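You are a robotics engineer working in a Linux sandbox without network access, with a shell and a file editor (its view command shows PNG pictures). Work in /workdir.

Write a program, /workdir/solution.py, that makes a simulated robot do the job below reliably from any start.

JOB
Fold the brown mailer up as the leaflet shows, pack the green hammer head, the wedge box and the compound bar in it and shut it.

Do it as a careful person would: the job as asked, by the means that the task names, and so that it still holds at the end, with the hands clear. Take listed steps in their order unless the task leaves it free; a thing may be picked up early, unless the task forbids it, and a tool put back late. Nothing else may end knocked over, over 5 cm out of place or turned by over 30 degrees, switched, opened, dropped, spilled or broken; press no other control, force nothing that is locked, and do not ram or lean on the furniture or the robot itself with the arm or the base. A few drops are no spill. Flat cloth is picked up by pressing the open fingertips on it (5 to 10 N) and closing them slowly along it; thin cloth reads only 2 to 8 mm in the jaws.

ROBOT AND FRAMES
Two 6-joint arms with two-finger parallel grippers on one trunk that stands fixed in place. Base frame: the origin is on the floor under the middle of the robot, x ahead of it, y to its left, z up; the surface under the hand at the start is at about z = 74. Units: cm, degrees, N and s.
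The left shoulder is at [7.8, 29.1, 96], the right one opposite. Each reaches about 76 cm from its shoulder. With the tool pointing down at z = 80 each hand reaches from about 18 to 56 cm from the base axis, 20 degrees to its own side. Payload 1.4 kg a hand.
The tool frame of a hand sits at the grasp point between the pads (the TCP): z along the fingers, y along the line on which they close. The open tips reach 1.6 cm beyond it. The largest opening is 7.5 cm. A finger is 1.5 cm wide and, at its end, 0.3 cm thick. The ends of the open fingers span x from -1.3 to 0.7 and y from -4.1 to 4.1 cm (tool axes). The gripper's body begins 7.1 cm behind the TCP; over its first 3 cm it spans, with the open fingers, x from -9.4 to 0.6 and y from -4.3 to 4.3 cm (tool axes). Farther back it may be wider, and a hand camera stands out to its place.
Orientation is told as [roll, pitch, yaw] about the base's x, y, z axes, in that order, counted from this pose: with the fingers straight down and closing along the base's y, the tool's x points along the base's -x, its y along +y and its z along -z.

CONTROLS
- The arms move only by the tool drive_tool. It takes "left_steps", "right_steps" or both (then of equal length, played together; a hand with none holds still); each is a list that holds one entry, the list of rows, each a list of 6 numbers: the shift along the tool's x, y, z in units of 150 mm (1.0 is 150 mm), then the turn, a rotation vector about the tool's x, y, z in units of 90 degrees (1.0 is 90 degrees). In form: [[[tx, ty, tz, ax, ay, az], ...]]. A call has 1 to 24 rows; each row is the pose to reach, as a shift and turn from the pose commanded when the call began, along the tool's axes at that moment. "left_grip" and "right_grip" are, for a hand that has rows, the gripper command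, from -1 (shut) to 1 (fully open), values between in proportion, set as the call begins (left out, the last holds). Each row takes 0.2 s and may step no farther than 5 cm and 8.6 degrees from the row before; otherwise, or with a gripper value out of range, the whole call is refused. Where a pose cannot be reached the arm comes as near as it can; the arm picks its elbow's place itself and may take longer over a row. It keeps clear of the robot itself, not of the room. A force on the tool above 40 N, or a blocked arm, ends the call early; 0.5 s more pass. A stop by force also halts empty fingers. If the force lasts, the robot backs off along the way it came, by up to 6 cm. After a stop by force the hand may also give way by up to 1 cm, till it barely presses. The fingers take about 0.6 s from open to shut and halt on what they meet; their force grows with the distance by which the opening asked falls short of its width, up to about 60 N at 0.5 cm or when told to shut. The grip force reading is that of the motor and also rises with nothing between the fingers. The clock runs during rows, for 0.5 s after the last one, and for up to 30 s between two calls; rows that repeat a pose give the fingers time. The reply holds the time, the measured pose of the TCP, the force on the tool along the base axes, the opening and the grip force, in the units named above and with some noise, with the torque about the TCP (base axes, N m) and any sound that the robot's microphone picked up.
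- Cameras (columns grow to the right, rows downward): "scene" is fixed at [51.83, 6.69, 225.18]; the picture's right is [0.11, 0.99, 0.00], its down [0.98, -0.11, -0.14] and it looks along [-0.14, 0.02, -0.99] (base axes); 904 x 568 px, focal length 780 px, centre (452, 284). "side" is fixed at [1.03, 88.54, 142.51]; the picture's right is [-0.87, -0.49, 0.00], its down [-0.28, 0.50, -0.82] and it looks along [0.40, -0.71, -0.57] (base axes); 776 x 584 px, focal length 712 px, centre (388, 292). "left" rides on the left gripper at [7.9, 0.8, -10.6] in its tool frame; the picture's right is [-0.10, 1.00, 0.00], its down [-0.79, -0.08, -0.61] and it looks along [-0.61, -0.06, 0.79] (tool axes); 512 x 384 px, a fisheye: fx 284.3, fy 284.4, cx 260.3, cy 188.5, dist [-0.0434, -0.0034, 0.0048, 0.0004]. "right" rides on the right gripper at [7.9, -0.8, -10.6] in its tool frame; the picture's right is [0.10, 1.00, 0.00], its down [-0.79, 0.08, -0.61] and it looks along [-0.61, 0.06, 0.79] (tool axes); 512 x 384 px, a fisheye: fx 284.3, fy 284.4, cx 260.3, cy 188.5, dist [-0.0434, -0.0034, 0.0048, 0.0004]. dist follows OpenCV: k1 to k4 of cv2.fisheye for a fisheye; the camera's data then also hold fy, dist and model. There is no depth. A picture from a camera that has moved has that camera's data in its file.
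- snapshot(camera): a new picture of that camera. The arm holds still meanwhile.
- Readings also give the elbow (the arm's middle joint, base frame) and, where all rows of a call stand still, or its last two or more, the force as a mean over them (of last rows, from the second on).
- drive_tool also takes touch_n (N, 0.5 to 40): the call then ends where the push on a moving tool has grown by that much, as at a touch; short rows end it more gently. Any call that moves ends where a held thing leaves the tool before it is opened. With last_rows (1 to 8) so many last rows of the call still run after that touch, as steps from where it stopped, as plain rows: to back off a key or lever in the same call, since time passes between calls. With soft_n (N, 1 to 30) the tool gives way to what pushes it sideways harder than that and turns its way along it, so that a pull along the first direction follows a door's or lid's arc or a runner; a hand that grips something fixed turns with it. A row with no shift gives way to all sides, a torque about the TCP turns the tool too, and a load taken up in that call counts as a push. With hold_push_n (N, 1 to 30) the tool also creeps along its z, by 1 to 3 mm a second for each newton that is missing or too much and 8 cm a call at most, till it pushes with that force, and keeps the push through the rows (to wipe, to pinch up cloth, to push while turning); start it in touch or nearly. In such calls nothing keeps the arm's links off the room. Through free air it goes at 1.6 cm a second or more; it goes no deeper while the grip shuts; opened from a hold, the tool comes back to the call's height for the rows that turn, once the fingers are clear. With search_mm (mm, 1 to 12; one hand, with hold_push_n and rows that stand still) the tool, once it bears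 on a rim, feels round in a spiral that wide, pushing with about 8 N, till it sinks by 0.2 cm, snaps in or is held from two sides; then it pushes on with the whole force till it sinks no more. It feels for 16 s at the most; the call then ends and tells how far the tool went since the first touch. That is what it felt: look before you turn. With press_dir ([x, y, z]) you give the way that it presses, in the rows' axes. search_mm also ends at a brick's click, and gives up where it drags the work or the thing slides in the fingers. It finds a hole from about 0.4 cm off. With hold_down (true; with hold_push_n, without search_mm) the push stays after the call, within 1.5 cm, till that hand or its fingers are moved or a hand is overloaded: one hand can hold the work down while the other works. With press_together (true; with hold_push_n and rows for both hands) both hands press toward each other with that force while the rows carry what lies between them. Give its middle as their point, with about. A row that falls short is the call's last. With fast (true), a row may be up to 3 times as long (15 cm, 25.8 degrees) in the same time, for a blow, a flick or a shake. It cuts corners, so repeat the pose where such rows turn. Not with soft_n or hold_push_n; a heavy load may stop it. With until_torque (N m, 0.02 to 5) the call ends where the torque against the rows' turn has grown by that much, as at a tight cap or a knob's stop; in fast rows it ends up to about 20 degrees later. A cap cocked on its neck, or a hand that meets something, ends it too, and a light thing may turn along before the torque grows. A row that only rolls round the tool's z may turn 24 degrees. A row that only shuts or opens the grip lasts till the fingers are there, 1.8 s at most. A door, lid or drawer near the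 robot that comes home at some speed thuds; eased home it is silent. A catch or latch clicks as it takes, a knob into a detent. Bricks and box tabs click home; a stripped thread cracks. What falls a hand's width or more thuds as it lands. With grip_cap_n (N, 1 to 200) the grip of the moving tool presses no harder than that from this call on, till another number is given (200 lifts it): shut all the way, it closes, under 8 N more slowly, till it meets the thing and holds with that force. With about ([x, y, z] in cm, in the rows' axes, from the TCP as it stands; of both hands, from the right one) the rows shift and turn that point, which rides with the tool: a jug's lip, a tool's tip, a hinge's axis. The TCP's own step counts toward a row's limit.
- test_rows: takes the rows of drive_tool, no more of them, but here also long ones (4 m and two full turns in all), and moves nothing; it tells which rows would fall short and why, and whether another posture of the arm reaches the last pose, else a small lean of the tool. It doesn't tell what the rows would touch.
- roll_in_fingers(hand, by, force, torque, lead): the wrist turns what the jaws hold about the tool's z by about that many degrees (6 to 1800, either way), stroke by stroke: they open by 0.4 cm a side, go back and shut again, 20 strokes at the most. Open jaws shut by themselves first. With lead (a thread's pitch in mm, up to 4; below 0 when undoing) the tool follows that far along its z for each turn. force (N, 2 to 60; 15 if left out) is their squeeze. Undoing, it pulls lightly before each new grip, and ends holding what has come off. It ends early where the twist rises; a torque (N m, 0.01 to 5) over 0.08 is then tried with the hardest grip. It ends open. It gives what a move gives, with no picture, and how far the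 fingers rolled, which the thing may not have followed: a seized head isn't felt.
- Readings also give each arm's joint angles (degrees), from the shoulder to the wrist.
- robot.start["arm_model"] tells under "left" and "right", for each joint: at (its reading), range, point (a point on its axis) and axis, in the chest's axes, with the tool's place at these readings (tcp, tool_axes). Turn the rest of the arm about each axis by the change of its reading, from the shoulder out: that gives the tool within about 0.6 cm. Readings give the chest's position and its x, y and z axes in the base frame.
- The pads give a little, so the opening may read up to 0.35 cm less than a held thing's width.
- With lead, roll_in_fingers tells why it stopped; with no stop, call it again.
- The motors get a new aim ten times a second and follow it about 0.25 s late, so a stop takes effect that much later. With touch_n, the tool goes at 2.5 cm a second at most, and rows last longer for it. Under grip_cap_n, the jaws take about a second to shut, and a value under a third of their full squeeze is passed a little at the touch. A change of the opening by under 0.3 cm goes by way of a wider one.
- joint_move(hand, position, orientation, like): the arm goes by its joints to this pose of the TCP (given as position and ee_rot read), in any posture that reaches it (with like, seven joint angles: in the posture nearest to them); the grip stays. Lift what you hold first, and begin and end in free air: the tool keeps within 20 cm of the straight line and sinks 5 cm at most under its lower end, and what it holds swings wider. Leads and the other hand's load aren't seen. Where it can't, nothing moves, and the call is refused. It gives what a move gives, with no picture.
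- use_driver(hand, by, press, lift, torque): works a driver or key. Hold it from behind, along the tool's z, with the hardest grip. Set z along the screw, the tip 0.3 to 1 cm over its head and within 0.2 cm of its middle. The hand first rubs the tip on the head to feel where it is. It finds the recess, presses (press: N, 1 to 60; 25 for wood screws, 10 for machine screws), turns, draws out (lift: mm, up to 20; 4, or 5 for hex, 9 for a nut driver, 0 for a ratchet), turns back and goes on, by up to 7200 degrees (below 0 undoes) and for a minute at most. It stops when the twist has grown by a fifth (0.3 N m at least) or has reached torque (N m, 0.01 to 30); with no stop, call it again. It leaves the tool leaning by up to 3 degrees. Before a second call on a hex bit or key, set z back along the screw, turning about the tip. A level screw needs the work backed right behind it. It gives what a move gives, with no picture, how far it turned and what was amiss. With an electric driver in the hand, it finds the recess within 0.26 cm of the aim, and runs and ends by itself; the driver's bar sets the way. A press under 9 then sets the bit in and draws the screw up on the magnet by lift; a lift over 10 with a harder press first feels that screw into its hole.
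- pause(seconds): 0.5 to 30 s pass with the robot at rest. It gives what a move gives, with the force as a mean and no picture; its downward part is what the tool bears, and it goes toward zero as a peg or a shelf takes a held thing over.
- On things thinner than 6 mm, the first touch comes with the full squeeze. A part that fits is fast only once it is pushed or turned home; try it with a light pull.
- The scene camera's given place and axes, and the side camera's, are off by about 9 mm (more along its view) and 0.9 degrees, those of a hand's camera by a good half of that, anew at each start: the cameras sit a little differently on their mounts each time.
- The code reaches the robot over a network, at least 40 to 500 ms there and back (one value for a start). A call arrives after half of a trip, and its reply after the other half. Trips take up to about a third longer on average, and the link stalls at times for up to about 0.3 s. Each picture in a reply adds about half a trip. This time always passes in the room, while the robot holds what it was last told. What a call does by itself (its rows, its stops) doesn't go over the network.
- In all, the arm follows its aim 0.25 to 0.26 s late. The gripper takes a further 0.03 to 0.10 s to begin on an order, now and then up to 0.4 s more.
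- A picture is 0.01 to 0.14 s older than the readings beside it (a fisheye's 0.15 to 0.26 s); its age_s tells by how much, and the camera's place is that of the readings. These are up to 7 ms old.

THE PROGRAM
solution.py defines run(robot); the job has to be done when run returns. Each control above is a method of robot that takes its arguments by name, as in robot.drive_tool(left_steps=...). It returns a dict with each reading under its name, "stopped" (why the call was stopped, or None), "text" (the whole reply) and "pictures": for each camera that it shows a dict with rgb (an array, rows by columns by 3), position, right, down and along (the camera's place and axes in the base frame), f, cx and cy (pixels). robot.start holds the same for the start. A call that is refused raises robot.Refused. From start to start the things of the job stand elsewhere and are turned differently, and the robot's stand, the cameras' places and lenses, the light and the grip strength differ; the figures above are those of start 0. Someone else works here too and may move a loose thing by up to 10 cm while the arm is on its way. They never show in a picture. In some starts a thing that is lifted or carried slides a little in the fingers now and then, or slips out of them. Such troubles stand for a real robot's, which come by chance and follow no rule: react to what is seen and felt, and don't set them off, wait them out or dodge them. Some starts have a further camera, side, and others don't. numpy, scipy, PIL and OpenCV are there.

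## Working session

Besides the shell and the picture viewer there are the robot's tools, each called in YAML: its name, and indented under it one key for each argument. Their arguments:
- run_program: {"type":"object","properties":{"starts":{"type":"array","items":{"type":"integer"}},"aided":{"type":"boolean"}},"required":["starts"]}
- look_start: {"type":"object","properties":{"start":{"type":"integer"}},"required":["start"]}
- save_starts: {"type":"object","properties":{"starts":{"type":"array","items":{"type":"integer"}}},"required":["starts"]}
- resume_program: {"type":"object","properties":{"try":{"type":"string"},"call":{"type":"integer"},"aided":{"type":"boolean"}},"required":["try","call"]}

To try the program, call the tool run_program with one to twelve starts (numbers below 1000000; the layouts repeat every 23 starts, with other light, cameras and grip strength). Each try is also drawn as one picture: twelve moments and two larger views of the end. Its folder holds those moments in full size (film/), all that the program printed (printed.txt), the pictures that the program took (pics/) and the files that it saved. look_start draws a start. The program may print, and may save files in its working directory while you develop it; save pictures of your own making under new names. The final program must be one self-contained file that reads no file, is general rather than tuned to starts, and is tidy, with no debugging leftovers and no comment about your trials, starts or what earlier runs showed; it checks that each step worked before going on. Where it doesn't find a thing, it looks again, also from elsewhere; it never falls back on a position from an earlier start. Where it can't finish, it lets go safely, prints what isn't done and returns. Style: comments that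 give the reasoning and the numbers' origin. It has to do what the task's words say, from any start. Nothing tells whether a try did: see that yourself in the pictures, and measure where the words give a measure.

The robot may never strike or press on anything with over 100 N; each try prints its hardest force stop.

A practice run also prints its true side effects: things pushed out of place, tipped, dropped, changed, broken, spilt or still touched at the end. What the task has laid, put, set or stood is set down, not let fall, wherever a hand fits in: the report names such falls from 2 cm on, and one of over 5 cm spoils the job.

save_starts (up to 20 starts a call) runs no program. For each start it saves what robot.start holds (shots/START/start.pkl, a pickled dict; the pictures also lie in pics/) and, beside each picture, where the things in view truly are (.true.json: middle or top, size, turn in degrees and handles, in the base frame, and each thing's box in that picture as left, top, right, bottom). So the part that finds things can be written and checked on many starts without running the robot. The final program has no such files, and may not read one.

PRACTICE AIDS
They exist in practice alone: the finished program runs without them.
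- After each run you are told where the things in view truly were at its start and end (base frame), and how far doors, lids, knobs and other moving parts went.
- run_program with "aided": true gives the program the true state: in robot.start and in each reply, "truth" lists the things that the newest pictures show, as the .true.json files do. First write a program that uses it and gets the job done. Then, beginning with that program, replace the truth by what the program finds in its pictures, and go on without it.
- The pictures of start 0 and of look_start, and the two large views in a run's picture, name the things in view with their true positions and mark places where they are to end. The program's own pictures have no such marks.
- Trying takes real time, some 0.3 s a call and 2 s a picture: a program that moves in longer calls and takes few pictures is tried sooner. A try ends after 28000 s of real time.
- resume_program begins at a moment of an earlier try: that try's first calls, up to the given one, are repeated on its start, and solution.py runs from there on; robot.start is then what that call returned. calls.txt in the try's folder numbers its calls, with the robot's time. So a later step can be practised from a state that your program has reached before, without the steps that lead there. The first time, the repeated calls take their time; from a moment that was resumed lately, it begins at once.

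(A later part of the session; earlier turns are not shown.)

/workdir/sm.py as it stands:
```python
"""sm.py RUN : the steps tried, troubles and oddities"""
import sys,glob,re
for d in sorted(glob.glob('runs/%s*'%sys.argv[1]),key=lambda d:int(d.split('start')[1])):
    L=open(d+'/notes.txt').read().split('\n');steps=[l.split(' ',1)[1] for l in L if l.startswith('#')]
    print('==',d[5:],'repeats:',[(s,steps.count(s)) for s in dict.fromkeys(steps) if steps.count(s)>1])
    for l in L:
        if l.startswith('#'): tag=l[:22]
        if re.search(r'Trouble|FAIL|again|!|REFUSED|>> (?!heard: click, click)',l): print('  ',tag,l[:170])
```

run_program:
  starts: [12,22,1,2,4,5,10,19]
  aided: true

```text
start 12: the program ran to its end; ended at 862 s after 771 calls; force stops 1, the hardest at 40 N; side effects: none; picture: runs/074_start12/film.png
truly, at the start (base frame, cm): brown mailer middle [36.8, 13.2, 74.1], turned 79.0 degrees; green hammer head middle [41.1, 40.8, 75.1], turned -73.0 degrees; brown mailer inside top [36.4, 13.3, 74.3], turned 79.0 degrees; wedge box middle [52.0, -25.3, 74.9], turned 179.0 degrees; compound bar middle [39.1, -31.3, 74.9], turned 20.0 degrees; brown mailer left inner wall middle [32.7, -7.4, 74.1], turned to 0.0 degrees (shut 90.0, open 0.0); brown mailer left wall top middle [33.4, -3.9, 74.1], turned to 0.0 degrees (shut 90.0, open 0.0); brown mailer right back ear middle [30.0, 27.5, 74.1], turned to 0.0 degrees (shut 90.0, open 0.0); brown mailer left outer wall middle [34.1, -0.2, 74.1], turned to 0.0 degrees (shut 90.0, open 0.0); brown mailer back wall middle [27.4, 15.0, 74.1], turned to -0.0 degrees (shut 90.0, open 0.0); brown mailer right outer wall middle [39.4, 26.7, 74.1], turned to 0.0 degrees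 (shut 90.0, open 0.0); brown mailer right wall top middle [40.1, 30.3, 74.1], turned to 0.0 degrees (shut 90.0, open 0.0); brown mailer left back ear middle [25.1, 2.5, 74.1], turned to 0.0 degrees (shut 90.0, open 0.0); brown mailer left front ear middle [43.5, -1.1, 74.1], turned to -0.0 degrees (shut 90.0, open 0.0); brown mailer right lid wing middle [20.4, 28.3, 74.1], turned to 0.0 degrees (shut 90.0, open 0.0); brown mailer right inner wall middle [40.8, 33.8, 74.1], turned to 0.0 degrees (shut 90.0, open 0.0)
truly, at the end (base frame, cm): brown mailer left wall top middle [38.5, 11.1, 80.9], turned to 80.6 degrees (shut 90.0, open 0.0); brown mailer right wall top middle [39.0, -8.9, 80.9], turned to 80.9 degrees (shut 90.0, open 0.0); brown mailer left front ear middle [34.9, 11.0, 77.5], turned to 89.5 degrees (shut 90.0, open 0.0); brown mailer left outer wall middle [38.5, 11.4, 77.5], turned to 89.7 degrees (shut 90.0, open 0.0); brown mailer left inner wall middle [38.5, 10.7, 77.7], turned to 98.7 degrees (shut 90.0, open 0.0); brown mailer left lid wing middle [38.6, 10.2, 78.1], turned to 91.6 degrees (shut 90.0, open 0.0); brown mailer right front ear middle [35.4, -9.0, 77.5], turned to 89.5 degrees (shut 90.0, open 0.0); brown mailer right outer wall middle [39.0, -9.3, 77.5], turned to 89.7 degrees (shut 90.0, open 0.0); brown mailer right inner wall middle [39.0, -8.6, 77.7], turned to 98.4 degrees (shut 90.0, open 0.0); brown mailer lid middle [38.8, 1.1, 80.6], turned to 91.1 degrees (shut 90.0, open 0.0); brown mailer front wall middle [32.4, 0.9, 77.5], turned to 86.2 degrees (shut 90.0, open 0.0); brown mailer tuck flap middle [32.9, 0.9, 77.4], turned to 88.5 degrees (shut 90.0, open 0.0); brown mailer back wall middle [44.9, 1.2, 77.5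], turned to 91.1 degrees (shut 90.0, open 0.0); leaflet middle [74.9, 42.8, 87.3], turned -82.0 degrees
truly, parts that move: brown mailer left inner wall turns from 90 (shut) to 0 (open) degrees: 0 at the start, -0.2 to 109.7 on the way, 98.7 at the end; brown mailer left wall top turns from 90 (shut) to 0 (open) degrees: 0 at the start, -0.1 to 93.5 on the way, 80.6 at the end; brown mailer right back ear turns from 90 (shut) to 0 (open) degrees: 0 at the start, -12.1 to 143.3 on the way, 89.5 at the end; brown mailer left outer wall turns from 90 (shut) to 0 (open) degrees: 0 at the start, -0.1 to 90.4 on the way, 89.7 at the end; brown mailer back wall turns from 90 (shut) to 0 (open) degrees: -0 at the start, -0.1 to 142.6 on the way, 91.1 at the end; brown mailer right outer wall turns from 90 (shut) to 0 (open) degrees: 0 at the start, -0.1 to 90.4 on the way, 89.7 at the end; brown mailer right wall top turns from 90 (shut) to 0 (open) degrees: 0 at the start, -0.4 to 96.2 on the way, 80.9 at the end; brown mailer left back ear turns from 90 (shut) to 0 (open) degrees: 0 at the start, -12.1 to 143.4 on the way, 89.6 at the end
  SEE 94 0.98 | t862 38.8 1.1 -89 ba=91 li=91 fl=88

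start 22: the program ran to its end; ended at 715 s after 638 calls; force stops 0; side effects: none; picture: runs/074_start22/film.png
truly, at the start (base frame, cm): brown mailer middle [32.6, 18.2, 74.1], turned -125.0 degrees; green hammer head middle [46.8, 49.6, 75.1], turned -29.0 degrees; brown mailer inside top [32.9, 18.0, 74.3], turned -125.0 degrees; wedge box middle [27.3, -20.2, 74.9], turned -135.0 degrees; compound bar middle [56.7, -9.2, 74.9], turned -151.0 degrees; brown mailer left front ear middle [32.1, 34.0, 74.1], turned to -0.0 degrees (shut 90.0, open 0.0); brown mailer left wall top middle [42.5, 32.5, 74.1], turned to 0.0 degrees (shut 90.0, open 0.0); brown mailer left outer wall middle [40.4, 29.5, 74.1], turned to 0.0 degrees (shut 90.0, open 0.0); brown mailer right inner wall middle [20.6, 0.9, 74.1], turned to 0.0 degrees (shut 90.0, open 0.0); brown mailer right back ear middle [33.0, 2.4, 74.1], turned to 0.0 degrees (shut 90.0, open 0.0); brown mailer right wall top middle [22.7, 3.9, 74.1], turned to 0.0 degrees (shut 90.0, open 0.0); brown mailer left inner wall middle [44.5, 35.5, 74.1], turned to 0.0 degrees (shut 90.0, open 0.0); brown mailer right outer wall middle [24.8, 6.9, 74.1], turned to 0.0 degrees (shut 90.0, open 0.0); brown mailer right lid wing middle [41.5, -2.2, 74.1], turned to 0.0 degrees (shut 90.0, open 0.0); brown mailer front wall middle [24.8, 23.6, 74.1], turned to 0.0 degrees (shut 90.0, open 0.0); brown mailer left back ear middle [47.5, 23.4, 74.1], turned to 0.0 degrees (shut 90.0, open 0.0)
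truly, at the end (base frame, cm): brown mailer middle [38.2, 1.0, 74.1], turned -88.0 degrees; brown mailer left wall top middle [37.9, 11.0, 80.9], turned to 82.1 degrees (shut 90.0, open 0.0); brown mailer right wall top middle [38.5, -9.0, 80.9], turned to 81.0 degrees (shut 90.0, open 0.0); brown mailer left front ear middle [34.4, 10.9, 77.5], turned to 89.5 degrees (shut 90.0, open 0.0); brown mailer left outer wall middle [37.9, 11.4, 77.5], turned to 89.6 degrees (shut 90.0, open 0.0); brown mailer left inner wall middle [38.0, 10.6, 77.6], turned to 97.2 degrees (shut 90.0, open 0.0); brown mailer right front ear middle [35.0, -9.1, 77.5], turned to 89.5 degrees (shut 90.0, open 0.0); brown mailer right outer wall middle [38.5, -9.3, 77.5], turned to 89.7 degrees (shut 90.0, open 0.0); brown mailer right inner wall middle [38.5, -8.6, 77.7], turned to 98.3 degrees (shut 90.0, open 0.0); brown mailer right lid wing middle [38.6, -8.2, 78.1], turned to 90.3 degrees (shut 90.0, open 0.0); brown mailer lid middle [38.3, 1.0, 80.6], turned to 91.1 degrees (shut 90.0, open 0.0); brown mailer front wall middle [31.9, 0.8, 77.5], turned to 86.7 degrees (shut 90.0, open 0.0); brown mailer tuck flap middle [32.3, 0.8, 77.4], turned to 88.5 degrees (shut 90.0, open 0.0); brown mailer back wall middle [44.3, 1.2, 77.5], turned to 91.1 degrees (shut 90.0, open 0.0)
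truly, parts that move: brown mailer left front ear turns from 90 (shut) to 0 (open) degrees: -0 at the start, -3.9 to 148.5 on the way, 89.5 at the end; brown mailer left wall top turns from 90 (shut) to 0 (open) degrees: 0 at the start, -0.1 to 93 on the way, 82.1 at the end; brown mailer left outer wall turns from 90 (shut) to 0 (open) degrees: 0 at the start, -0.1 to 90.4 on the way, 89.6 at the end; brown mailer right inner wall turns from 90 (shut) to 0 (open) degrees: 0 at the start, 0 to 106.3 on the way, 98.3 at the end; brown mailer right back ear turns from 90 (shut) to 0 (open) degrees: 0 at the start, -11.7 to 144.5 on the way, 89.5 at the end; brown mailer right wall top turns from 90 (shut) to 0 (open) degrees: 0 at the start, -0.1 to 96.7 on the way, 81 at the end; brown mailer left inner wall turns from 90 (shut) to 0 (open) degrees: 0 at the start, 0 to 109.7 on the way, 97.2 at the end; brown mailer right outer wall turns from 90 (shut) to 0 (open) degrees: 0 at the start, 0 to 90.4 on the way, 89.7 at the end
  SEE 81 0.97 | t715 38.2 1 -88 ba=91 li=91 fl=88

start 1: the program ran to its end; ended at 815 s after 675 calls; force stops 0; side effects: none; picture: runs/074_start1/film.png
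truly, at the start (base frame, cm): brown mailer middle [46.7, -17.4, 74.1], turned -21.0 degrees; green hammer head middle [33.3, 12.6, 75.1], turned -33.0 degrees; brown mailer inside top [46.9, -17.0, 74.3], turned -21.0 degrees; wedge box middle [31.7, -34.7, 74.9], turned 81.0 degrees; compound bar middle [39.8, -48.7, 74.9], turned -13.0 degrees; brown mailer left inner wall middle [27.1, -10.0, 74.1], turned to 0.0 degrees (shut 90.0, open 0.0); brown mailer left wall top middle [30.4, -11.2, 74.1], turned to 0.0 degrees (shut 90.0, open 0.0); brown mailer left back ear middle [38.1, -4.1, 74.1], turned to 0.0 degrees (shut 90.0, open 0.0); brown mailer left outer wall middle [33.9, -12.5, 74.1], turned to 0.0 degrees (shut 90.0, open 0.0); brown mailer left lid wing middle [42.4, 4.5, 74.1], turned to 0.0 degrees (shut 90.0, open 0.0); brown mailer left front ear middle [31.5, -21.6, 74.1], turned to -0.0 degrees (shut 90.0, open 0.0); brown mailer back wall middle [50.1, -8.4, 74.1], turned to -0.0 degrees (shut 90.0, open 0.0); brown mailer front wall middle [43.4, -26.2, 74.1], turned to 0.0 degrees (shut 90.0, open 0.0); brown mailer lid middle [53.4, 0.3, 74.1], turned to -0.0 degrees (shut 90.0, open 0.0); brown mailer tuck flap middle [56.5, 8.7, 74.1], turned to -0.0 degrees (shut 90.0, open 0.0); brown mailer right front ear middle [55.4, -30.6, 74.1], turned to -0.0 degrees (shut 90.0, open 0.0)
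truly, at the end (base frame, cm): brown mailer left wall top middle [37.8, 10.0, 80.9], turned to 79.3 degrees (shut 90.0, open 0.0); brown mailer right wall top middle [38.3, -10.1, 80.9], turned to 81.6 degrees (shut 90.0, open 0.0); brown mailer left front ear middle [34.2, 9.9, 77.6], turned to 89.5 degrees (shut 90.0, open 0.0); brown mailer left outer wall middle [37.8, 10.3, 77.5], turned to 89.7 degrees (shut 90.0, open 0.0); brown mailer right front ear middle [34.6, -10.1, 77.6], turned to 89.5 degrees (shut 90.0, open 0.0); brown mailer left inner wall middle [37.8, 9.6, 77.7], turned to 100.0 degrees (shut 90.0, open 0.0); brown mailer right outer wall middle [38.3, -10.4, 77.5], turned to 89.6 degrees (shut 90.0, open 0.0); brown mailer right inner wall middle [38.2, -9.7, 77.6], turned to 97.7 degrees (shut 90.0, open 0.0); brown mailer right lid wing middle [38.3, -9.1, 78.1], turned to 92.8 degrees (shut 90.0, open 0.0); brown mailer lid middle [38.1, 0.0, 80.6], turned to 91.1 degrees (shut 90.0, open 0.0); brown mailer front wall middle [31.6, -0.2, 77.5], turned to 85.4 degrees (shut 90.0, open 0.0); brown mailer tuck flap middle [32.1, -0.2, 77.4], turned to 88.5 degrees (shut 90.0, open 0.0); brown mailer back wall middle [44.1, 0.1, 77.5], turned to 91.1 degrees (shut 90.0, open 0.0)
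truly, parts that move: brown mailer left inner wall turns from 90 (shut) to 0 (open) degrees: 0 at the start, 0 to 110.3 on the way, 100 at the end; brown mailer left wall top turns from 90 (shut) to 0 (open) degrees: 0 at the start, -0.1 to 90.4 on the way, 79.3 at the end; brown mailer left back ear turns from 90 (shut) to 0 (open) degrees: 0 at the start, -10.6 to 142.5 on the way, 89.6 at the end; brown mailer left outer wall turns from 90 (shut) to 0 (open) degrees: 0 at the start, -0.1 to 90.4 on the way, 89.7 at the end; brown mailer left lid wing turns from 90 (shut) to 0 (open) degrees: 0 at the start, 0 to 172 on the way, 91.2 at the end; brown mailer left front ear turns from 90 (shut) to 0 (open) degrees: -0 at the start, -3.9 to 151.8 on the way, 89.5 at the end; brown mailer back wall turns from 90 (shut) to 0 (open) degrees: -0 at the start, -0.1 to 142.1 on the way, 91.1 at the end; brown mailer front wall turns from 90 (shut) to 0 (open) degrees: 0 at the start, 0 to 139.7 on the way, 85.4 at the end
  SEE 83 0.95 | t814 38 0 -89 fr=85 ba=91 li=91 fl=88

start 2: the program ran to its end; ended at 753 s after 670 calls; force stops 1, the hardest at 40 N; side effects: none; picture: runs/074_start2/film.png
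truly, at the start (base frame, cm): brown mailer middle [44.7, 27.4, 74.1], turned 124.0 degrees; green hammer head middle [39.2, 56.4, 75.1], turned 12.0 degrees; brown mailer inside top [44.3, 27.2, 74.3], turned 124.0 degrees; wedge box middle [36.9, -20.6, 74.9], turned -179.0 degrees; compound bar middle [56.5, -10.0, 74.9], turned 89.0 degrees; brown mailer right lid wing middle [22.4, 26.6, 74.1], turned to 0.0 degrees (shut 90.0, open 0.0); brown mailer right back ear middle [29.8, 32.8, 74.1], turned to 0.0 degrees (shut 90.0, open 0.0); brown mailer left lid wing middle [35.5, 7.1, 74.1], turned to 0.0 degrees (shut 90.0, open 0.0); brown mailer lid middle [29.0, 16.9, 74.1], turned to -0.0 degrees (shut 90.0, open 0.0); brown mailer back wall middle [36.7, 22.1, 74.1], turned to -0.0 degrees (shut 90.0, open 0.0); brown mailer tuck flap middle [21.5, 11.9, 74.1], turned to -0.0 degrees (shut 90.0, open 0.0); brown mailer right outer wall middle [37.0, 38.8, 74.1], turned to 0.0 degrees (shut 90.0, open 0.0); brown mailer right wall top middle [35.0, 41.8, 74.1], turned to 0.0 degrees (shut 90.0, open 0.0); brown mailer right inner wall middle [33.0, 44.8, 74.1], turned to 0.0 degrees (shut 90.0, open 0.0); brown mailer left back ear middle [44.0, 11.6, 74.1], turned to 0.0 degrees (shut 90.0, open 0.0); brown mailer right front ear middle [45.3, 43.2, 74.1], turned to -0.0 degrees (shut 90.0, open 0.0)
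truly, at the end (base frame, cm): brown mailer right wall top middle [38.8, -10.5, 80.9], turned to 80.7 degrees (shut 90.0, open 0.0); brown mailer left wall top middle [38.6, 9.5, 80.9], turned to 80.7 degrees (shut 90.0, open 0.0); brown mailer right outer wall middle [38.8, -10.8, 77.5], turned to 89.7 degrees (shut 90.0, open 0.0); brown mailer right inner wall middle [38.8, -10.1, 77.7], turned to 98.6 degrees (shut 90.0, open 0.0); brown mailer left outer wall middle [38.6, 9.9, 77.5], turned to 89.7 degrees (shut 90.0, open 0.0); brown mailer left inner wall middle [38.6, 9.2, 77.7], turned to 98.6 degrees (shut 90.0, open 0.0); brown mailer lid middle [38.7, -0.5, 80.6], turned to 91.1 degrees (shut 90.0, open 0.0); brown mailer front wall middle [32.4, -0.6, 77.5], turned to 86.9 degrees (shut 90.0, open 0.0); brown mailer tuck flap middle [32.8, -0.6, 77.4], turned to 88.5 degrees (shut 90.0, open 0.0); brown mailer back wall middle [44.8, -0.4, 77.5], turned to 91.1 degrees (shut 90.0, open 0.0)
truly, parts that move: brown mailer right lid wing turns from 90 (shut) to 0 (open) degrees: 0 at the start, 0 to 172 on the way, 90.8 at the end; brown mailer right back ear turns from 90 (shut) to 0 (open) degrees: 0 at the start, -8.8 to 143.6 on the way, 89.6 at the end; brown mailer left lid wing turns from 90 (shut) to 0 (open) degrees: 0 at the start, 0 to 172 on the way, 98.9 at the end; brown mailer lid turns from 90 (shut) to 0 (open) degrees: -0 at the start, -2.1 to 91.1 on the way, 91.1 at the end; brown mailer back wall turns from 90 (shut) to 0 (open) degrees: -0 at the start, -0.1 to 140.8 on the way, 91.1 at the end; brown mailer tuck flap turns from 90 (shut) to 0 (open) degrees: -0 at the start, -0 to 114.9 on the way, 88.5 at the end; brown mailer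 right outer wall turns from 90 (shut) to 0 (open) degrees: 0 at the start, 0 to 90.4 on the way, 89.7 at the end; brown mailer right wall top turns from 90 (shut) to 0 (open) degrees: 0 at the start, -0.1 to 93.7 on the way, 80.7 at the end
  SEE 82 0.92 !Lg 91.0 | t752 38.7 -0.5 -89 ba=91 li=91 fl=88

start 4: the program ran to its end; ended at 729 s after 629 calls; force stops 0; side effects: none; picture: runs/074_start4/film.png
truly, at the start (base frame, cm): brown mailer middle [25.6, -7.2, 74.1], turned -104.0 degrees; green hammer head middle [42.4, 20.8, 75.1], turned -36.0 degrees; brown mailer inside top [26.0, -7.3, 74.3], turned -104.0 degrees; wedge box middle [30.0, -42.2, 74.9], turned 130.0 degrees; compound bar middle [48.1, -35.9, 74.9], turned -30.0 degrees; brown mailer left outer wall middle [29.0, 6.0, 74.1], turned to 0.0 degrees (shut 90.0, open 0.0); brown mailer left wall top middle [29.9, 9.6, 74.1], turned to 0.0 degrees (shut 90.0, open 0.0); brown mailer left front ear middle [19.7, 7.4, 74.1], turned to -0.0 degrees (shut 90.0, open 0.0); brown mailer left back ear middle [37.8, 2.8, 74.1], turned to 0.0 degrees (shut 90.0, open 0.0); brown mailer left inner wall middle [30.8, 13.1, 74.1], turned to 0.0 degrees (shut 90.0, open 0.0); brown mailer front wall middle [16.4, -4.9, 74.1], turned to 0.0 degrees (shut 90.0, open 0.0); brown mailer back wall middle [34.8, -9.6, 74.1], turned to -0.0 degrees (shut 90.0, open 0.0); brown mailer right lid wing middle [41.1, -23.2, 74.1], turned to 0.0 degrees (shut 90.0, open 0.0); brown mailer left lid wing middle [46.8, -0.5, 74.1], turned to 0.0 degrees (shut 90.0, open 0.0); brown mailer right back ear middle [31.6, -21.9, 74.1], turned to 0.0 degrees (shut 90.0, open 0.0); brown mailer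 right inner wall middle [20.4, -27.6, 74.1], turned to 0.0 degrees (shut 90.0, open 0.0)
truly, at the end (base frame, cm): brown mailer right wall top middle [35.1, -11.8, 80.9], turned to 79.8 degrees (shut 90.0, open 0.0); brown mailer right outer wall middle [35.1, -12.1, 77.5], turned to 89.7 degrees (shut 90.0, open 0.0); brown mailer left wall top middle [35.0, 8.3, 80.9], turned to 79.6 degrees (shut 90.0, open 0.0); brown mailer right front ear middle [31.5, -11.8, 77.5], turned to 89.5 degrees (shut 90.0, open 0.0); brown mailer right inner wall middle [35.1, -11.4, 77.7], turned to 99.5 degrees (shut 90.0, open 0.0); brown mailer right lid wing middle [35.3, -10.8, 78.1], turned to 93.9 degrees (shut 90.0, open 0.0); brown mailer left outer wall middle [35.0, 8.6, 77.5], turned to 89.7 degrees (shut 90.0, open 0.0); brown mailer left front ear middle [31.4, 8.2, 77.5], turned to 89.5 degrees (shut 90.0, open 0.0); brown mailer left inner wall middle [35.0, 7.9, 77.7], turned to 99.7 degrees (shut 90.0, open 0.0); brown mailer lid middle [35.2, -1.8, 80.6], turned to 92.4 degrees (shut 90.0, open 0.0); brown mailer tuck flap middle [29.2, -1.8, 77.4], turned to 87.0 degrees (shut 90.0, open 0.0); brown mailer front wall middle [28.7, -1.8, 77.5], turned to 86.6 degrees (shut 90.0, open 0.0); brown mailer back wall middle [41.2, -1.7, 77.5], turned to 89.8 degrees (shut 90.0, open 0.0); leaflet middle [70.5, 28.1, 87.3], turned -89.0 degrees
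truly, parts that move: brown mailer left outer wall turns from 90 (shut) to 0 (open) degrees: 0 at the start, -0.1 to 90.4 on the way, 89.7 at the end; brown mailer left wall top turns from 90 (shut) to 0 (open) degrees: 0 at the start, -0.1 to 89.7 on the way, 79.6 at the end; brown mailer left front ear turns from 90 (shut) to 0 (open) degrees: -0 at the start, -3.7 to 150.2 on the way, 89.5 at the end; brown mailer left back ear turns from 90 (shut) to 0 (open) degrees: 0 at the start, -10.4 to 142.1 on the way, 89.6 at the end; brown mailer left inner wall turns from 90 (shut) to 0 (open) degrees: 0 at the start, 0 to 111.7 on the way, 99.7 at the end; brown mailer front wall turns from 90 (shut) to 0 (open) degrees: 0 at the start, 0 to 139.4 on the way, 86.6 at the end; brown mailer back wall turns from 90 (shut) to 0 (open) degrees: -0 at the start, -0.1 to 142 on the way, 89.8 at the end; brown mailer right lid wing turns from 90 (shut) to 0 (open) degrees: 0 at the start, -0.1 to 172 on the way, 93.9 at the end
  SEE 81 0.97 !Lg 98.9 | t728 35 -1.8 -90 li=92 fl=87

start 5: the program ran to its end; ended at 696 s after 660 calls; force stops 0; side effects: none; picture: runs/074_start5/film.png
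truly, at the start (base frame, cm): brown mailer middle [45.3, 14.6, 74.1], turned -117.0 degrees; green hammer head middle [33.3, 42.4, 75.1], turned 31.0 degrees; brown mailer inside top [45.7, 14.4, 74.3], turned -117.0 degrees; wedge box middle [43.5, -29.6, 74.9], turned 119.0 degrees; compound bar middle [45.0, -20.7, 74.9], turned -12.0 degrees; brown mailer front wall middle [36.9, 18.9, 74.1], turned to 0.0 degrees (shut 90.0, open 0.0); brown mailer right inner wall middle [35.8, -4.2, 74.1], turned to 0.0 degrees (shut 90.0, open 0.0); brown mailer right wall top middle [37.5, -0.9, 74.1], turned to 0.0 degrees (shut 90.0, open 0.0); brown mailer right front ear middle [31.2, 7.5, 74.1], turned to -0.0 degrees (shut 90.0, open 0.0); brown mailer right outer wall middle [39.1, 2.4, 74.1], turned to 0.0 degrees (shut 90.0, open 0.0); brown mailer left front ear middle [42.7, 30.2, 74.1], turned to -0.0 degrees (shut 90.0, open 0.0); brown mailer right back ear middle [47.9, -1.0, 74.1], turned to 0.0 degrees (shut 90.0, open 0.0); brown mailer left outer wall middle [51.5, 26.8, 74.1], turned to 0.0 degrees (shut 90.0, open 0.0); brown mailer back wall middle [53.8, 10.3, 74.1], turned to -0.0 degrees (shut 90.0, open 0.0); brown mailer left wall top middle [53.2, 30.1, 74.1], turned to 0.0 degrees (shut 90.0, open 0.0); brown mailer left back ear middle [59.5, 21.7, 74.1], turned to 0.0 degrees (shut 90.0, open 0.0)
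truly, at the end (base frame, cm): brown mailer left wall top middle [37.2, 10.1, 80.9], turned to 79.3 degrees (shut 90.0, open 0.0); brown mailer right wall top middle [37.5, -9.9, 80.9], turned to 81.8 degrees (shut 90.0, open 0.0); brown mailer left front ear middle [33.7, 10.0, 77.5], turned to 89.5 degrees (shut 90.0, open 0.0); brown mailer left outer wall middle [37.2, 10.4, 77.5], turned to 89.7 degrees (shut 90.0, open 0.0); brown mailer right front ear middle [33.9, -10.0, 77.5], turned to 89.5 degrees (shut 90.0, open 0.0); brown mailer right outer wall middle [37.5, -10.3, 77.5], turned to 89.6 degrees (shut 90.0, open 0.0); brown mailer left inner wall middle [37.2, 9.7, 77.7], turned to 100.0 degrees (shut 90.0, open 0.0); brown mailer right inner wall middle [37.5, -9.5, 77.6], turned to 97.6 degrees (shut 90.0, open 0.0); brown mailer lid middle [37.4, 0.1, 80.6], turned to 91.1 degrees (shut 90.0, open 0.0); brown mailer front wall middle [31.0, 0.0, 77.5], turned to 86.6 degrees (shut 90.0, open 0.0); brown mailer tuck flap middle [31.5, 0.0, 77.4], turned to 88.5 degrees (shut 90.0, open 0.0); brown mailer back wall middle [43.5, 0.2, 77.5], turned to 91.1 degrees (shut 90.0, open 0.0)
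truly, parts that move: brown mailer front wall turns from 90 (shut) to 0 (open) degrees: 0 at the start, 0 to 139.3 on the way, 86.6 at the end; brown mailer right inner wall turns from 90 (shut) to 0 (open) degrees: 0 at the start, -0.2 to 109.7 on the way, 97.6 at the end; brown mailer right wall top turns from 90 (shut) to 0 (open) degrees: 0 at the start, -0.1 to 91 on the way, 81.8 at the end; brown mailer right front ear turns from 90 (shut) to 0 (open) degrees: -0 at the start, -3.8 to 152.5 on the way, 89.5 at the end; brown mailer right outer wall turns from 90 (shut) to 0 (open) degrees: 0 at the start, -0.1 to 90.4 on the way, 89.6 at the end; brown mailer left front ear turns from 90 (shut) to 0 (open) degrees: -0 at the start, -3.8 to 151.2 on the way, 89.5 at the end; brown mailer right back ear turns from 90 (shut) to 0 (open) degrees: 0 at the start, -10.5 to 139.1 on the way, 89.5 at the end; brown mailer left outer wall turns from 90 (shut) to 0 (open) degrees: 0 at the start, -0.1 to 90.4 on the way, 89.7 at the end
  SEE 82 0.92 !Lg 85.8 | t696 37.4 0.1 -89 li=91 fl=88 Lg=94

start 10: the program ran to its end; ended at 780 s after 666 calls; force stops 0; side effects: none; picture: runs/074_start10/film.png
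truly, at the start (base frame, cm): brown mailer middle [45.4, -4.0, 74.1], turned -86.0 degrees; green hammer head middle [52.4, 30.5, 75.1], turned -176.0 degrees; brown mailer inside top [45.8, -4.0, 74.3], turned -86.0 degrees; wedge box middle [43.5, -36.4, 74.9], turned -125.0 degrees; compound bar middle [70.1, -34.7, 74.9], turned -15.0 degrees; brown mailer right front ear middle [37.0, -17.4, 74.1], turned to -0.0 degrees (shut 90.0, open 0.0); brown mailer right inner wall middle [47.0, -25.0, 74.1], turned to 0.0 degrees (shut 90.0, open 0.0); brown mailer right wall top middle [46.7, -21.4, 74.1], turned to 0.0 degrees (shut 90.0, open 0.0); brown mailer right outer wall middle [46.5, -17.7, 74.1], turned to 0.0 degrees (shut 90.0, open 0.0); brown mailer front wall middle [36.0, -4.7, 74.1], turned to 0.0 degrees (shut 90.0, open 0.0); brown mailer right back ear middle [55.7, -16.0, 74.1], turned to 0.0 degrees (shut 90.0, open 0.0); brown mailer back wall middle [54.9, -3.3, 74.1], turned to -0.0 degrees (shut 90.0, open 0.0); brown mailer right lid wing middle [65.2, -14.3, 74.1], turned to 0.0 degrees (shut 90.0, open 0.0); brown mailer left inner wall middle [43.9, 16.9, 74.1], turned to 0.0 degrees (shut 90.0, open 0.0); brown mailer left front ear middle [35.1, 8.0, 74.1], turned to -0.0 degrees (shut 90.0, open 0.0); brown mailer left wall top middle [44.1, 13.3, 74.1], turned to 0.0 degrees (shut 90.0, open 0.0)
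truly, at the end (base frame, cm): brown mailer left wall top middle [38.4, 10.3, 80.9], turned to 81.1 degrees (shut 90.0, open 0.0); brown mailer right wall top middle [39.3, -9.7, 80.9], turned to 77.9 degrees (shut 90.0, open 0.0); brown mailer left front ear middle [34.8, 10.2, 77.5], turned to 89.5 degrees (shut 90.0, open 0.0); brown mailer left outer wall middle [38.4, 10.7, 77.5], turned to 89.7 degrees (shut 90.0, open 0.0); brown mailer right front ear middle [35.7, -9.8, 77.5], turned to 89.5 degrees (shut 90.0, open 0.0); brown mailer left inner wall middle [38.4, 9.9, 77.7], turned to 98.2 degrees (shut 90.0, open 0.0); brown mailer right outer wall middle [39.3, -10.0, 77.5], turned to 89.7 degrees (shut 90.0, open 0.0); brown mailer right inner wall middle [39.3, -9.3, 77.7], turned to 101.3 degrees (shut 90.0, open 0.0); brown mailer lid middle [38.9, 0.3, 80.6], turned to 91.1 degrees (shut 90.0, open 0.0); brown mailer front wall middle [32.5, 0.0, 77.5], turned to 86.3 degrees (shut 90.0, open 0.0); brown mailer tuck flap middle [33.0, 0.1, 77.4], turned to 88.5 degrees (shut 90.0, open 0.0); brown mailer back wall middle [44.9, 0.6, 77.5], turned to 91.1 degrees (shut 90.0, open 0.0)
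truly, parts that move: brown mailer right front ear turns from 90 (shut) to 0 (open) degrees: -0 at the start, -3.9 to 150.1 on the way, 89.5 at the end; brown mailer right inner wall turns from 90 (shut) to 0 (open) degrees: 0 at the start, 0 to 110.9 on the way, 101.3 at the end; brown mailer right wall top turns from 90 (shut) to 0 (open) degrees: 0 at the start, -0.1 to 84.6 on the way, 77.9 at the end; brown mailer right outer wall turns from 90 (shut) to 0 (open) degrees: 0 at the start, 0 to 90.4 on the way, 89.7 at the end; brown mailer front wall turns from 90 (shut) to 0 (open) degrees: 0 at the start, 0 to 139.7 on the way, 86.3 at the end; brown mailer right back ear turns from 90 (shut) to 0 (open) degrees: 0 at the start, -10.4 to 141.1 on the way, 89.5 at the end; brown mailer back wall turns from 90 (shut) to 0 (open) degrees: -0 at the start, -0.1 to 141.8 on the way, 91.1 at the end; brown mailer right lid wing turns from 90 (shut) to 0 (open) degrees: 0 at the start, 0 to 172 on the way, 92.8 at the end
  SEE 82 0.86 | t779 38.9 0.3 -88 ba=91 li=91 fl=88

start 19: the program ran to its end; ended at 847 s after 652 calls; force stops 1, the hardest at 40 N; side effects: none; picture: runs/074_start19/film.png
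truly, at the start (base frame, cm): brown mailer middle [42.3, 14.7, 74.1], turned -99.0 degrees; green hammer head middle [51.3, 56.0, 75.1], turned -101.0 degrees; brown mailer inside top [42.6, 14.6, 74.3], turned -99.0 degrees; wedge box middle [46.0, -28.4, 74.9], turned -73.0 degrees; compound bar middle [35.8, -15.5, 74.9], turned -172.0 degrees; brown mailer front wall middle [32.9, 16.1, 74.1], turned to 0.0 degrees (shut 90.0, open 0.0); brown mailer right front ear middle [31.1, 3.5, 74.1], turned to -0.0 degrees (shut 90.0, open 0.0); brown mailer left front ear middle [34.9, 28.7, 74.1], turned to -0.0 degrees (shut 90.0, open 0.0); brown mailer right inner wall middle [39.1, -6.1, 74.1], turned to 0.0 degrees (shut 90.0, open 0.0); brown mailer right wall top middle [39.7, -2.5, 74.1], turned to 0.0 degrees (shut 90.0, open 0.0); brown mailer left outer wall middle [44.3, 28.2, 74.1], turned to 0.0 degrees (shut 90.0, open 0.0); brown mailer right outer wall middle [40.2, 1.1, 74.1], turned to 0.0 degrees (shut 90.0, open 0.0); brown mailer left wall top middle [44.9, 31.9, 74.1], turned to 0.0 degrees (shut 90.0, open 0.0); brown mailer left inner wall middle [45.4, 35.5, 74.1], turned to 0.0 degrees (shut 90.0, open 0.0); brown mailer back wall middle [51.7, 13.3, 74.1], turned to -0.0 degrees (shut 90.0, open 0.0); brown mailer left back ear middle [53.4, 25.9, 74.1], turned to 0.0 degrees (shut 90.0, open 0.0)
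truly, at the end (base frame, cm): brown mailer left wall top middle [38.4, 10.0, 80.9], turned to 80.6 degrees (shut 90.0, open 0.0); brown mailer right wall top middle [38.5, -10.0, 80.9], turned to 81.8 degrees (shut 90.0, open 0.0); brown mailer left front ear middle [34.8, 10.0, 77.5], turned to 89.5 degrees (shut 90.0, open 0.0); brown mailer left outer wall middle [38.4, 10.4, 77.5], turned to 89.7 degrees (shut 90.0, open 0.0); brown mailer left inner wall middle [38.4, 9.6, 77.7], turned to 98.7 degrees (shut 90.0, open 0.0); brown mailer left lid wing middle [38.4, 9.1, 78.1], turned to 92.7 degrees (shut 90.0, open 0.0); brown mailer right front ear middle [34.9, -10.0, 77.5], turned to 89.5 degrees (shut 90.0, open 0.0); brown mailer right outer wall middle [38.5, -10.3, 77.5], turned to 89.6 degrees (shut 90.0, open 0.0); brown mailer right inner wall middle [38.5, -9.6, 77.6], turned to 97.6 degrees (shut 90.0, open 0.0); brown mailer lid middle [38.5, 0.0, 80.6], turned to 91.1 degrees (shut 90.0, open 0.0); brown mailer front wall middle [32.1, -0.1, 77.5], turned to 86.4 degrees (shut 90.0, open 0.0); brown mailer tuck flap middle [32.6, 0.0, 77.4], turned to 88.5 degrees (shut 90.0, open 0.0); brown mailer back wall middle [44.5, 0.1, 77.5], turned to 91.1 degrees (shut 90.0, open 0.0)
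truly, parts that move: brown mailer front wall turns from 90 (shut) to 0 (open) degrees: 0 at the start, 0 to 140.4 on the way, 86.4 at the end; brown mailer right front ear turns from 90 (shut) to 0 (open) degrees: -0 at the start, -5.3 to 149.5 on the way, 89.5 at the end; brown mailer left front ear turns from 90 (shut) to 0 (open) degrees: -0 at the start, -5.4 to 149.9 on the way, 89.5 at the end; brown mailer right inner wall turns from 90 (shut) to 0 (open) degrees: 0 at the start, 0 to 108.9 on the way, 97.6 at the end; brown mailer right wall top turns from 90 (shut) to 0 (open) degrees: 0 at the start, -0.1 to 96.6 on the way, 81.8 at the end; brown mailer left outer wall turns from 90 (shut) to 0 (open) degrees: 0 at the start, -0.1 to 90.4 on the way, 89.7 at the end; brown mailer right outer wall turns from 90 (shut) to 0 (open) degrees: 0 at the start, 0 to 90.5 on the way, 89.6 at the end; brown mailer left wall top turns from 90 (shut) to 0 (open) degrees: 0 at the start, -0.2 to 92.3 on the way, 80.6 at the end
  SEE 80 0.97 | t845 38.5 0 -90 ba=91 li=91 fl=88 Lg=93
```

```bash
cd /workdir; python3 sm.py 074 | grep -v " SEE " ; python3 sm.py 074 | grep " SEE " | cut -c1-90 | head -50
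```

```text
== 074_start1 repeats: [('raise_front', 2)]
   #167 raise_front    >> right hand out of reach, approached as far as the arm can: row 4 (row 4: the arm would meet the robot's body; short by 0.3 cm and 0.0 degrees)
   #167 raise_front Trouble with the step 'fold the front': a pose was out of reach.
== 074_start2 repeats: []
   #381 lock_side right    >> stopped in row 2 (left hand): the force on the tool passed its limit at 40 N (the readings are from after the stop); the commanded pose is now the measured one
   #543 fold_wing left    >> stopped in row 4 (left hand): the held thing left the tool; the commanded pose is now the measured one
   #543 fold_wing left    >> stopped in row 2 (left hand): the held thing left the tool; the commanded pose is now the measured one
   #640 shut    >> stopped in row 1 (right hand): the held thing left the tool; the commanded pose is now the measured one
== 074_start4 repeats: [('close', 2), ('shut', 2)]
   #486 fold_wing left    >> stopped in row 4 (left hand): the held thing left the tool; the commanded pose is now the measured one
   #570 shut    >> stopped in row 2 (right hand): the held thing left the tool; the commanded pose is now the measured one
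== 074_start5 repeats: [('fold_wing left', 2)]
== 074_start10 repeats: [('set_aside compound bar', 2)]
   #80 set_aside compound    >> stopped in row 10 (right hand): the held thing left the tool; the commanded pose is now the measured one
   #80 set_aside compound Trouble with the step 'clear the compound bar away': stopped in row 10 (right hand): the held thing left the tool; the commanded pose is now the measured one.
   #636 shut    >> stopped in row 3 (right hand): the held thing left the tool; the commanded pose is now the measured one
== 074_start12 repeats: [('lay_out (40.0, -4.0, -86.0)', 2)]
   #84 lay_out (40.0, -4.    >> stopped in row 6 (left hand): the force on the tool passed its limit at 40 N (the readings are from after the stop); the commanded pose is now the measured one
   #84 lay_out (40.0, -4. Trouble with the step 'slide the mailer to where both hands reach it': the mailer does not follow the fingertips.
   #741 shut    >> stopped in row 3 (right hand): the held thing left the tool; the commanded pose is now the measured one
== 074_start19 repeats: []
   #368 lock_side right    >> stopped in row 3 (left hand): the force on the tool passed its limit at 40 N (the readings are from after the stop); the commanded pose is now the measured one
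   #530 fold_wing left    >> stopped in row 4 (left hand): the held thing left the tool; the commanded pose is now the measured one
== 074_start22 repeats: []
   #515 fold_wing left    >> stopped in row 4 (left hand): the held thing left the tool; the commanded pose is now the measured one
   #608 shut    >> stopped in row 3 (right hand): the held thing left the tool; the commanded pose is now the measured one
   #580 fold_wing right   SEE 76 0.93 !Lg 90.8 | t656 38.6 -0.4 -90 Lg=99
   #580 fold_wing right   SEE 77 0.9 !Lg 90.9 | t664 38.7 -0.4 -90
   #580 fold_wing right   SEE 78 0.93 !Lg 90.9 | t686 38.8 -0.4 -90
   #580 fold_wing right   SEE 79 0.9 !Lg 90.9 | t698 38.8 -0.4 -89 ba=89
   #622 bend_flap right   SEE 80 0.92 !Lg 90.9 | t700 38.8 -0.4 -89
   #622 bend_flap right   SEE 81 0.93 !Lg 90.9 | t718 38.8 -0.4 -89 fl=37 Rg=91
   #640 shut   SEE 82 0.92 !Lg 91.0 | t752 38.7 -0.5 -89 ba=91 li=91 fl=88
   #570 shut   SEE 80 0.93 !Lg 98.9 | t696 35.2 -1.7 -90 Lg=92
   #601 shut   SEE 81 0.97 !Lg 98.9 | t728 35 -1.8 -90 li=92 fl=87
   #359 lock_side right   SEE 56 0.88 !Rfe 85.6 !Rw 107.6 !Rr 81.7 | t393 37.5 0.7 -88 fr=
   #574 fold_wing right   SEE 76 0.96 !Lg 86.5 | t611 37.4 0.3 -89 Lg=96
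   #574 fold_wing right   SEE 77 0.95 !Lg 86.5 | t618 37.6 0.3 -89
   #574 fold_wing right   SEE 78 0.95 !Lg 86.3 | t631 37.6 0.2 -89
   #574 fold_wing right   SEE 79 0.91 !Lg 86.1 | t644 37.6 0.2 -89 ba=90
   #613 bend_flap right   SEE 80 0.96 !Lg 85.9 | t646 37.6 0.2 -89
   #613 bend_flap right   SEE 81 0.93 !Lg 85.8 | t662 37.6 0.2 -89 fl=36 Rg=91
   #631 shut   SEE 82 0.92 !Lg 85.8 | t696 37.4 0.1 -89 li=91 fl=88 Lg=94
   #366 lock_side right   SEE 58 0.88 !Rfe 104.5 !Rr 82.6 !Rl 98.9 | t484 38.3 1 -88 fr=84
   #488 lock_side right   SEE 70 0.94 !Lbe 69.1 | t591 38.4 1.6 -88 fr=88 Rl=99
   #537 lock_side left   SEE 71 0.96 !Lbe 69.2 | t596 38.6 1.4 -88 Rr=80
   #537 lock_side left   SEE 72 0.91 !Lbe 69.4 | t604 38.7 1.4 -88
   #306 fold_ears right   SEE 55 0.97 !fr 91.6 | t381 40.5 -0.1 -89 Rfe=80 Rbe=76
   #354 lock_side right   SEE 56 0.95 !fr 93.1 | t385 38.4 1.4 -89
```

View /workdir/runs/074_start4/film.png

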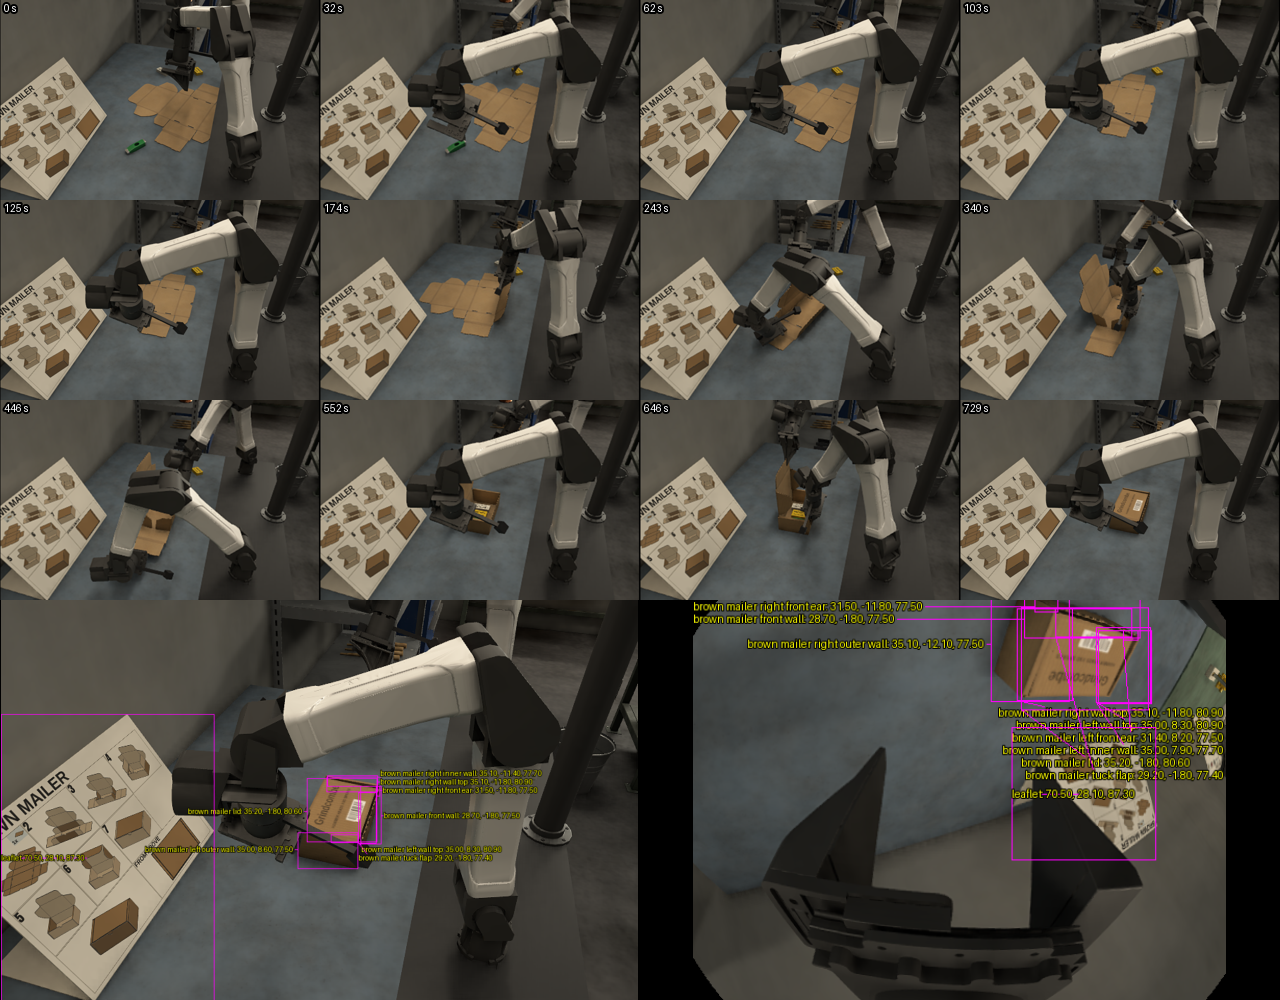

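```bash
cd /workdir; sec(){ awk -v a="^#$2 " -v b="^#$3 " '$0~a{p=1} $0~b{p=0} p' runs/074_start$1/notes.txt | cut -c1-150; }; sed -n '/^#84 /,/^#.* raise_front/p' runs/074_start12/notes.txt | cut -c1-170; sec 12 366 537; echo; sec 4 570 9999; sed -n '/^#381 /,/^#.* lock_side left/p' runs/074_start2/notes.txt | cut -c1-120
```

```text
#84 lay_out (40.0, -4.0, -86.0)
  route [array([38. , -4. , 78.8]), array([ 40.,  -4., -86.])] 2.64 | t80 
  stroke [38.  -4.  78.8] | t94 37.6 2.4 69
  stroke [38.  -4.  78.8] | t105 37.8 1.1 67
  stroke [38.  -4.  78.8] | t117 38 0.5 67
  stroke [38.  -4.  78.8] | t128 38.4 -0.1 67
   >> stopped in row 6 (left hand): the force on the tool passed its limit at 40 N (the readings are from after the stop); the commanded pose is now the measured one
  stroke [38.  -4.  78.8] | t142 38.8 -0.6 67
  stroke [38.  -4.  78.8] | t152 39.2 -1.3 68
  stroke [38.  -4.  78.8] | t164 39.5 -1.7 69
  stroke [38.  -4.  78.8] | t175 39.8 -2.2 70
Trouble with the step 'slide the mailer to where both hands reach it': the mailer does not follow the fingertips.
#177 lay_out (40.0, -4.0, -86.0)
  route [array([ 40.,  -4., -86.])] 3.5 | t175 
  stroke [39.7 -2.9 17.9] | t190 39.5 -3.4 29
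  stroke [ 39.6  -3.8 -28.5] | t207 40 -2.7 -10
  stroke [ 39.8  -3.4 -47.9] | t222 41.5 -3.8 -41
  stroke [ 40.  -4. -86.] | t236 38.5 -4.4 -73
  stroke [ 40.  -4. -86.] | t248 38.9 -4.2 -81
  stroke [ 40.  -4. -86.] | t258 39.3 -4 -83
  calibrated 36 2 16 14 1 | t281 
#274 raise_front

#570 shut
  s1 [0.8 0.3 1.1] [0.  0.2 0.3] 7.22 | t673 
  s1 [1.1 0.3 2. ] [0.  0.3 0.4] 5.51 | t674 
  s2 30 17.65 113.78 [ 1.1 -1.6  2.5] [-0.1 -1.1 -0.1] 5.61 | t677 
   >> stopped in row 2 (right hand): the held thing left the tool; the commanded pose is now the measured one
  s2 38 21.76 113.66 [ 0.7 -3.5  1.8] [-0.  -1.5 -0.7] 5.86 | t679 
  s2 44 36.19 109.64 [ 0.3 -4.2  1.7] [-0.3 -0.6 -0.2] 6.03 | t682 
  s2 51 41.74 107.88 [-0.6 -4.2  0.3] [-0.2 -0.5 -0.5] 6.04 | t682 
  s2 56 45.53 107.81 [-1.7 -3.8 -1.7] [-0.2 -0.5 -0.7] 6.09 | t683 
  s2 62 50.84 110.23 [-2.7 -3.6 -3.5] [-0.2 -0.6 -0.7] 6.06 | t684 
  s2 66 54.05 109.83 [-3.2 -2.  -4.8] [-0.2 -0.5 -0.9] 6.06 | t685 
  s4 [-0.6 -1.6 -1.7] 6.06 | t688 
  s5 [-0.4 -3.3 -3.3] 7.43 | t690 
  SEE 80 0.93 !Lg 98.9 | t696 35.2 -1.7 -90 Lg=92
#601 close
#601 shut
  s1 [ 0.3 -2.   2.2] [-0.1 -0.2  0.1] 7.47 | t709 
  s1 [ 0.2 -2.5  2.1] [-0.  -0.5 -0.1] 5.5 | t710 
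  s2 30 24.55 101.08 [-0.3 -1.5  0.9] [ 0.  -0.  -0.4] 5.45 | t712 
  s2 38 37.68 101.46 [-0.  -0.7  1.3] [0.  0.2 0.2] 5.45 | t713 
  s2 44 39.32 105.28 [-0.2 -0.5  1. ] [-0.1 -0.2 -0.1] 5.97 | t715 
  s2 51 47.17 108.05 [ 0.1 -1.3  2.1] [-0.1 -0.3  0.2] 6.01 | t716 
  s2 56 52.13 106.86 [ 0.4 -1.9  2.9] [-0.  -0.3  0.1] 6.01 | t717 
  s2 62 57.5 107.67 [ 0.5 -2.7  3.5] [-0.1 -0.4 -0. ] 6.01 | t718 
  s2 66 61.4 106.44 [ 0.4 -2.9  3.6] [-0.1 -0.3 -0.1] 6.01 | t718 
  s4 [-0.1  0.7  1.2] 5.99 | t720 
  s5 [-0.3  0.1  0.4] 7.45 | t722 
  SEE 81 0.97 !Lg 98.9 | t728 35 -1.8 -90 li=92 fl=87
#381 lock_side right
  SEE 57 0.96 | t417 38.8 1.2 -89
  under [-0.2  0.1  0.2] 0.01 | t423 
  up [ 0.3  0.1 -0.1] 6.83 | t429 
  half [-0.2  0.3  0.4] 6.78 | t432 
  free [-0.2  0.3  0.4] 6.78 | t436 
  propped [-0.1  0.1  0.4] 0.0 | t441 
  unpropped [-0.3  0.3  0.4] 6.82 | t445 
  SEE 58 0.91 | t446 38.4 1.7 -87 fr=81 ba=86 Rfe=90 Rbe=90 Rw=90 Rr=43 Rl=10
  retaken [-0.4  0.3  0.5] 6.83 | t454 
  two [-0.8  0.6  1. ] 2.45 | t455 
  crease 9 [-1.2  0.6  0.1] 2.46 | t456 
  crease 14 [-1.2  0.7  0.2] 2.47 | t457 
  crease 18 [-1.2  0.7  0.3] 2.47 | t458 
  back [-0.4  0.5  0.2] 2.46 | t460 
  level [0.4 0.6 0.8] 6.0 | t461 
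  128 [-0.8  1.   0.7] 4.79 | t464 
  down [-0.5  1.3  0.9] 4.0 | t465 
   >> stopped in row 2 (left hand): the force on the tool passed its limit at 40 N (the readings are from after the stop
  shut [-0.1  1.  -0.2] 0.85 | t468 
  pressed 8 [-0.1  1.1 -0.1] 0.9 | t470 
   >> heard: click, click
  pressed 14 [-0.2  1.2  0.1] 0.93 | t470 
  SEE 59 0.87 | t475 38.6 1.7 -86 fr=88 Rr=81 Rl=99
#432 lock_side left
```

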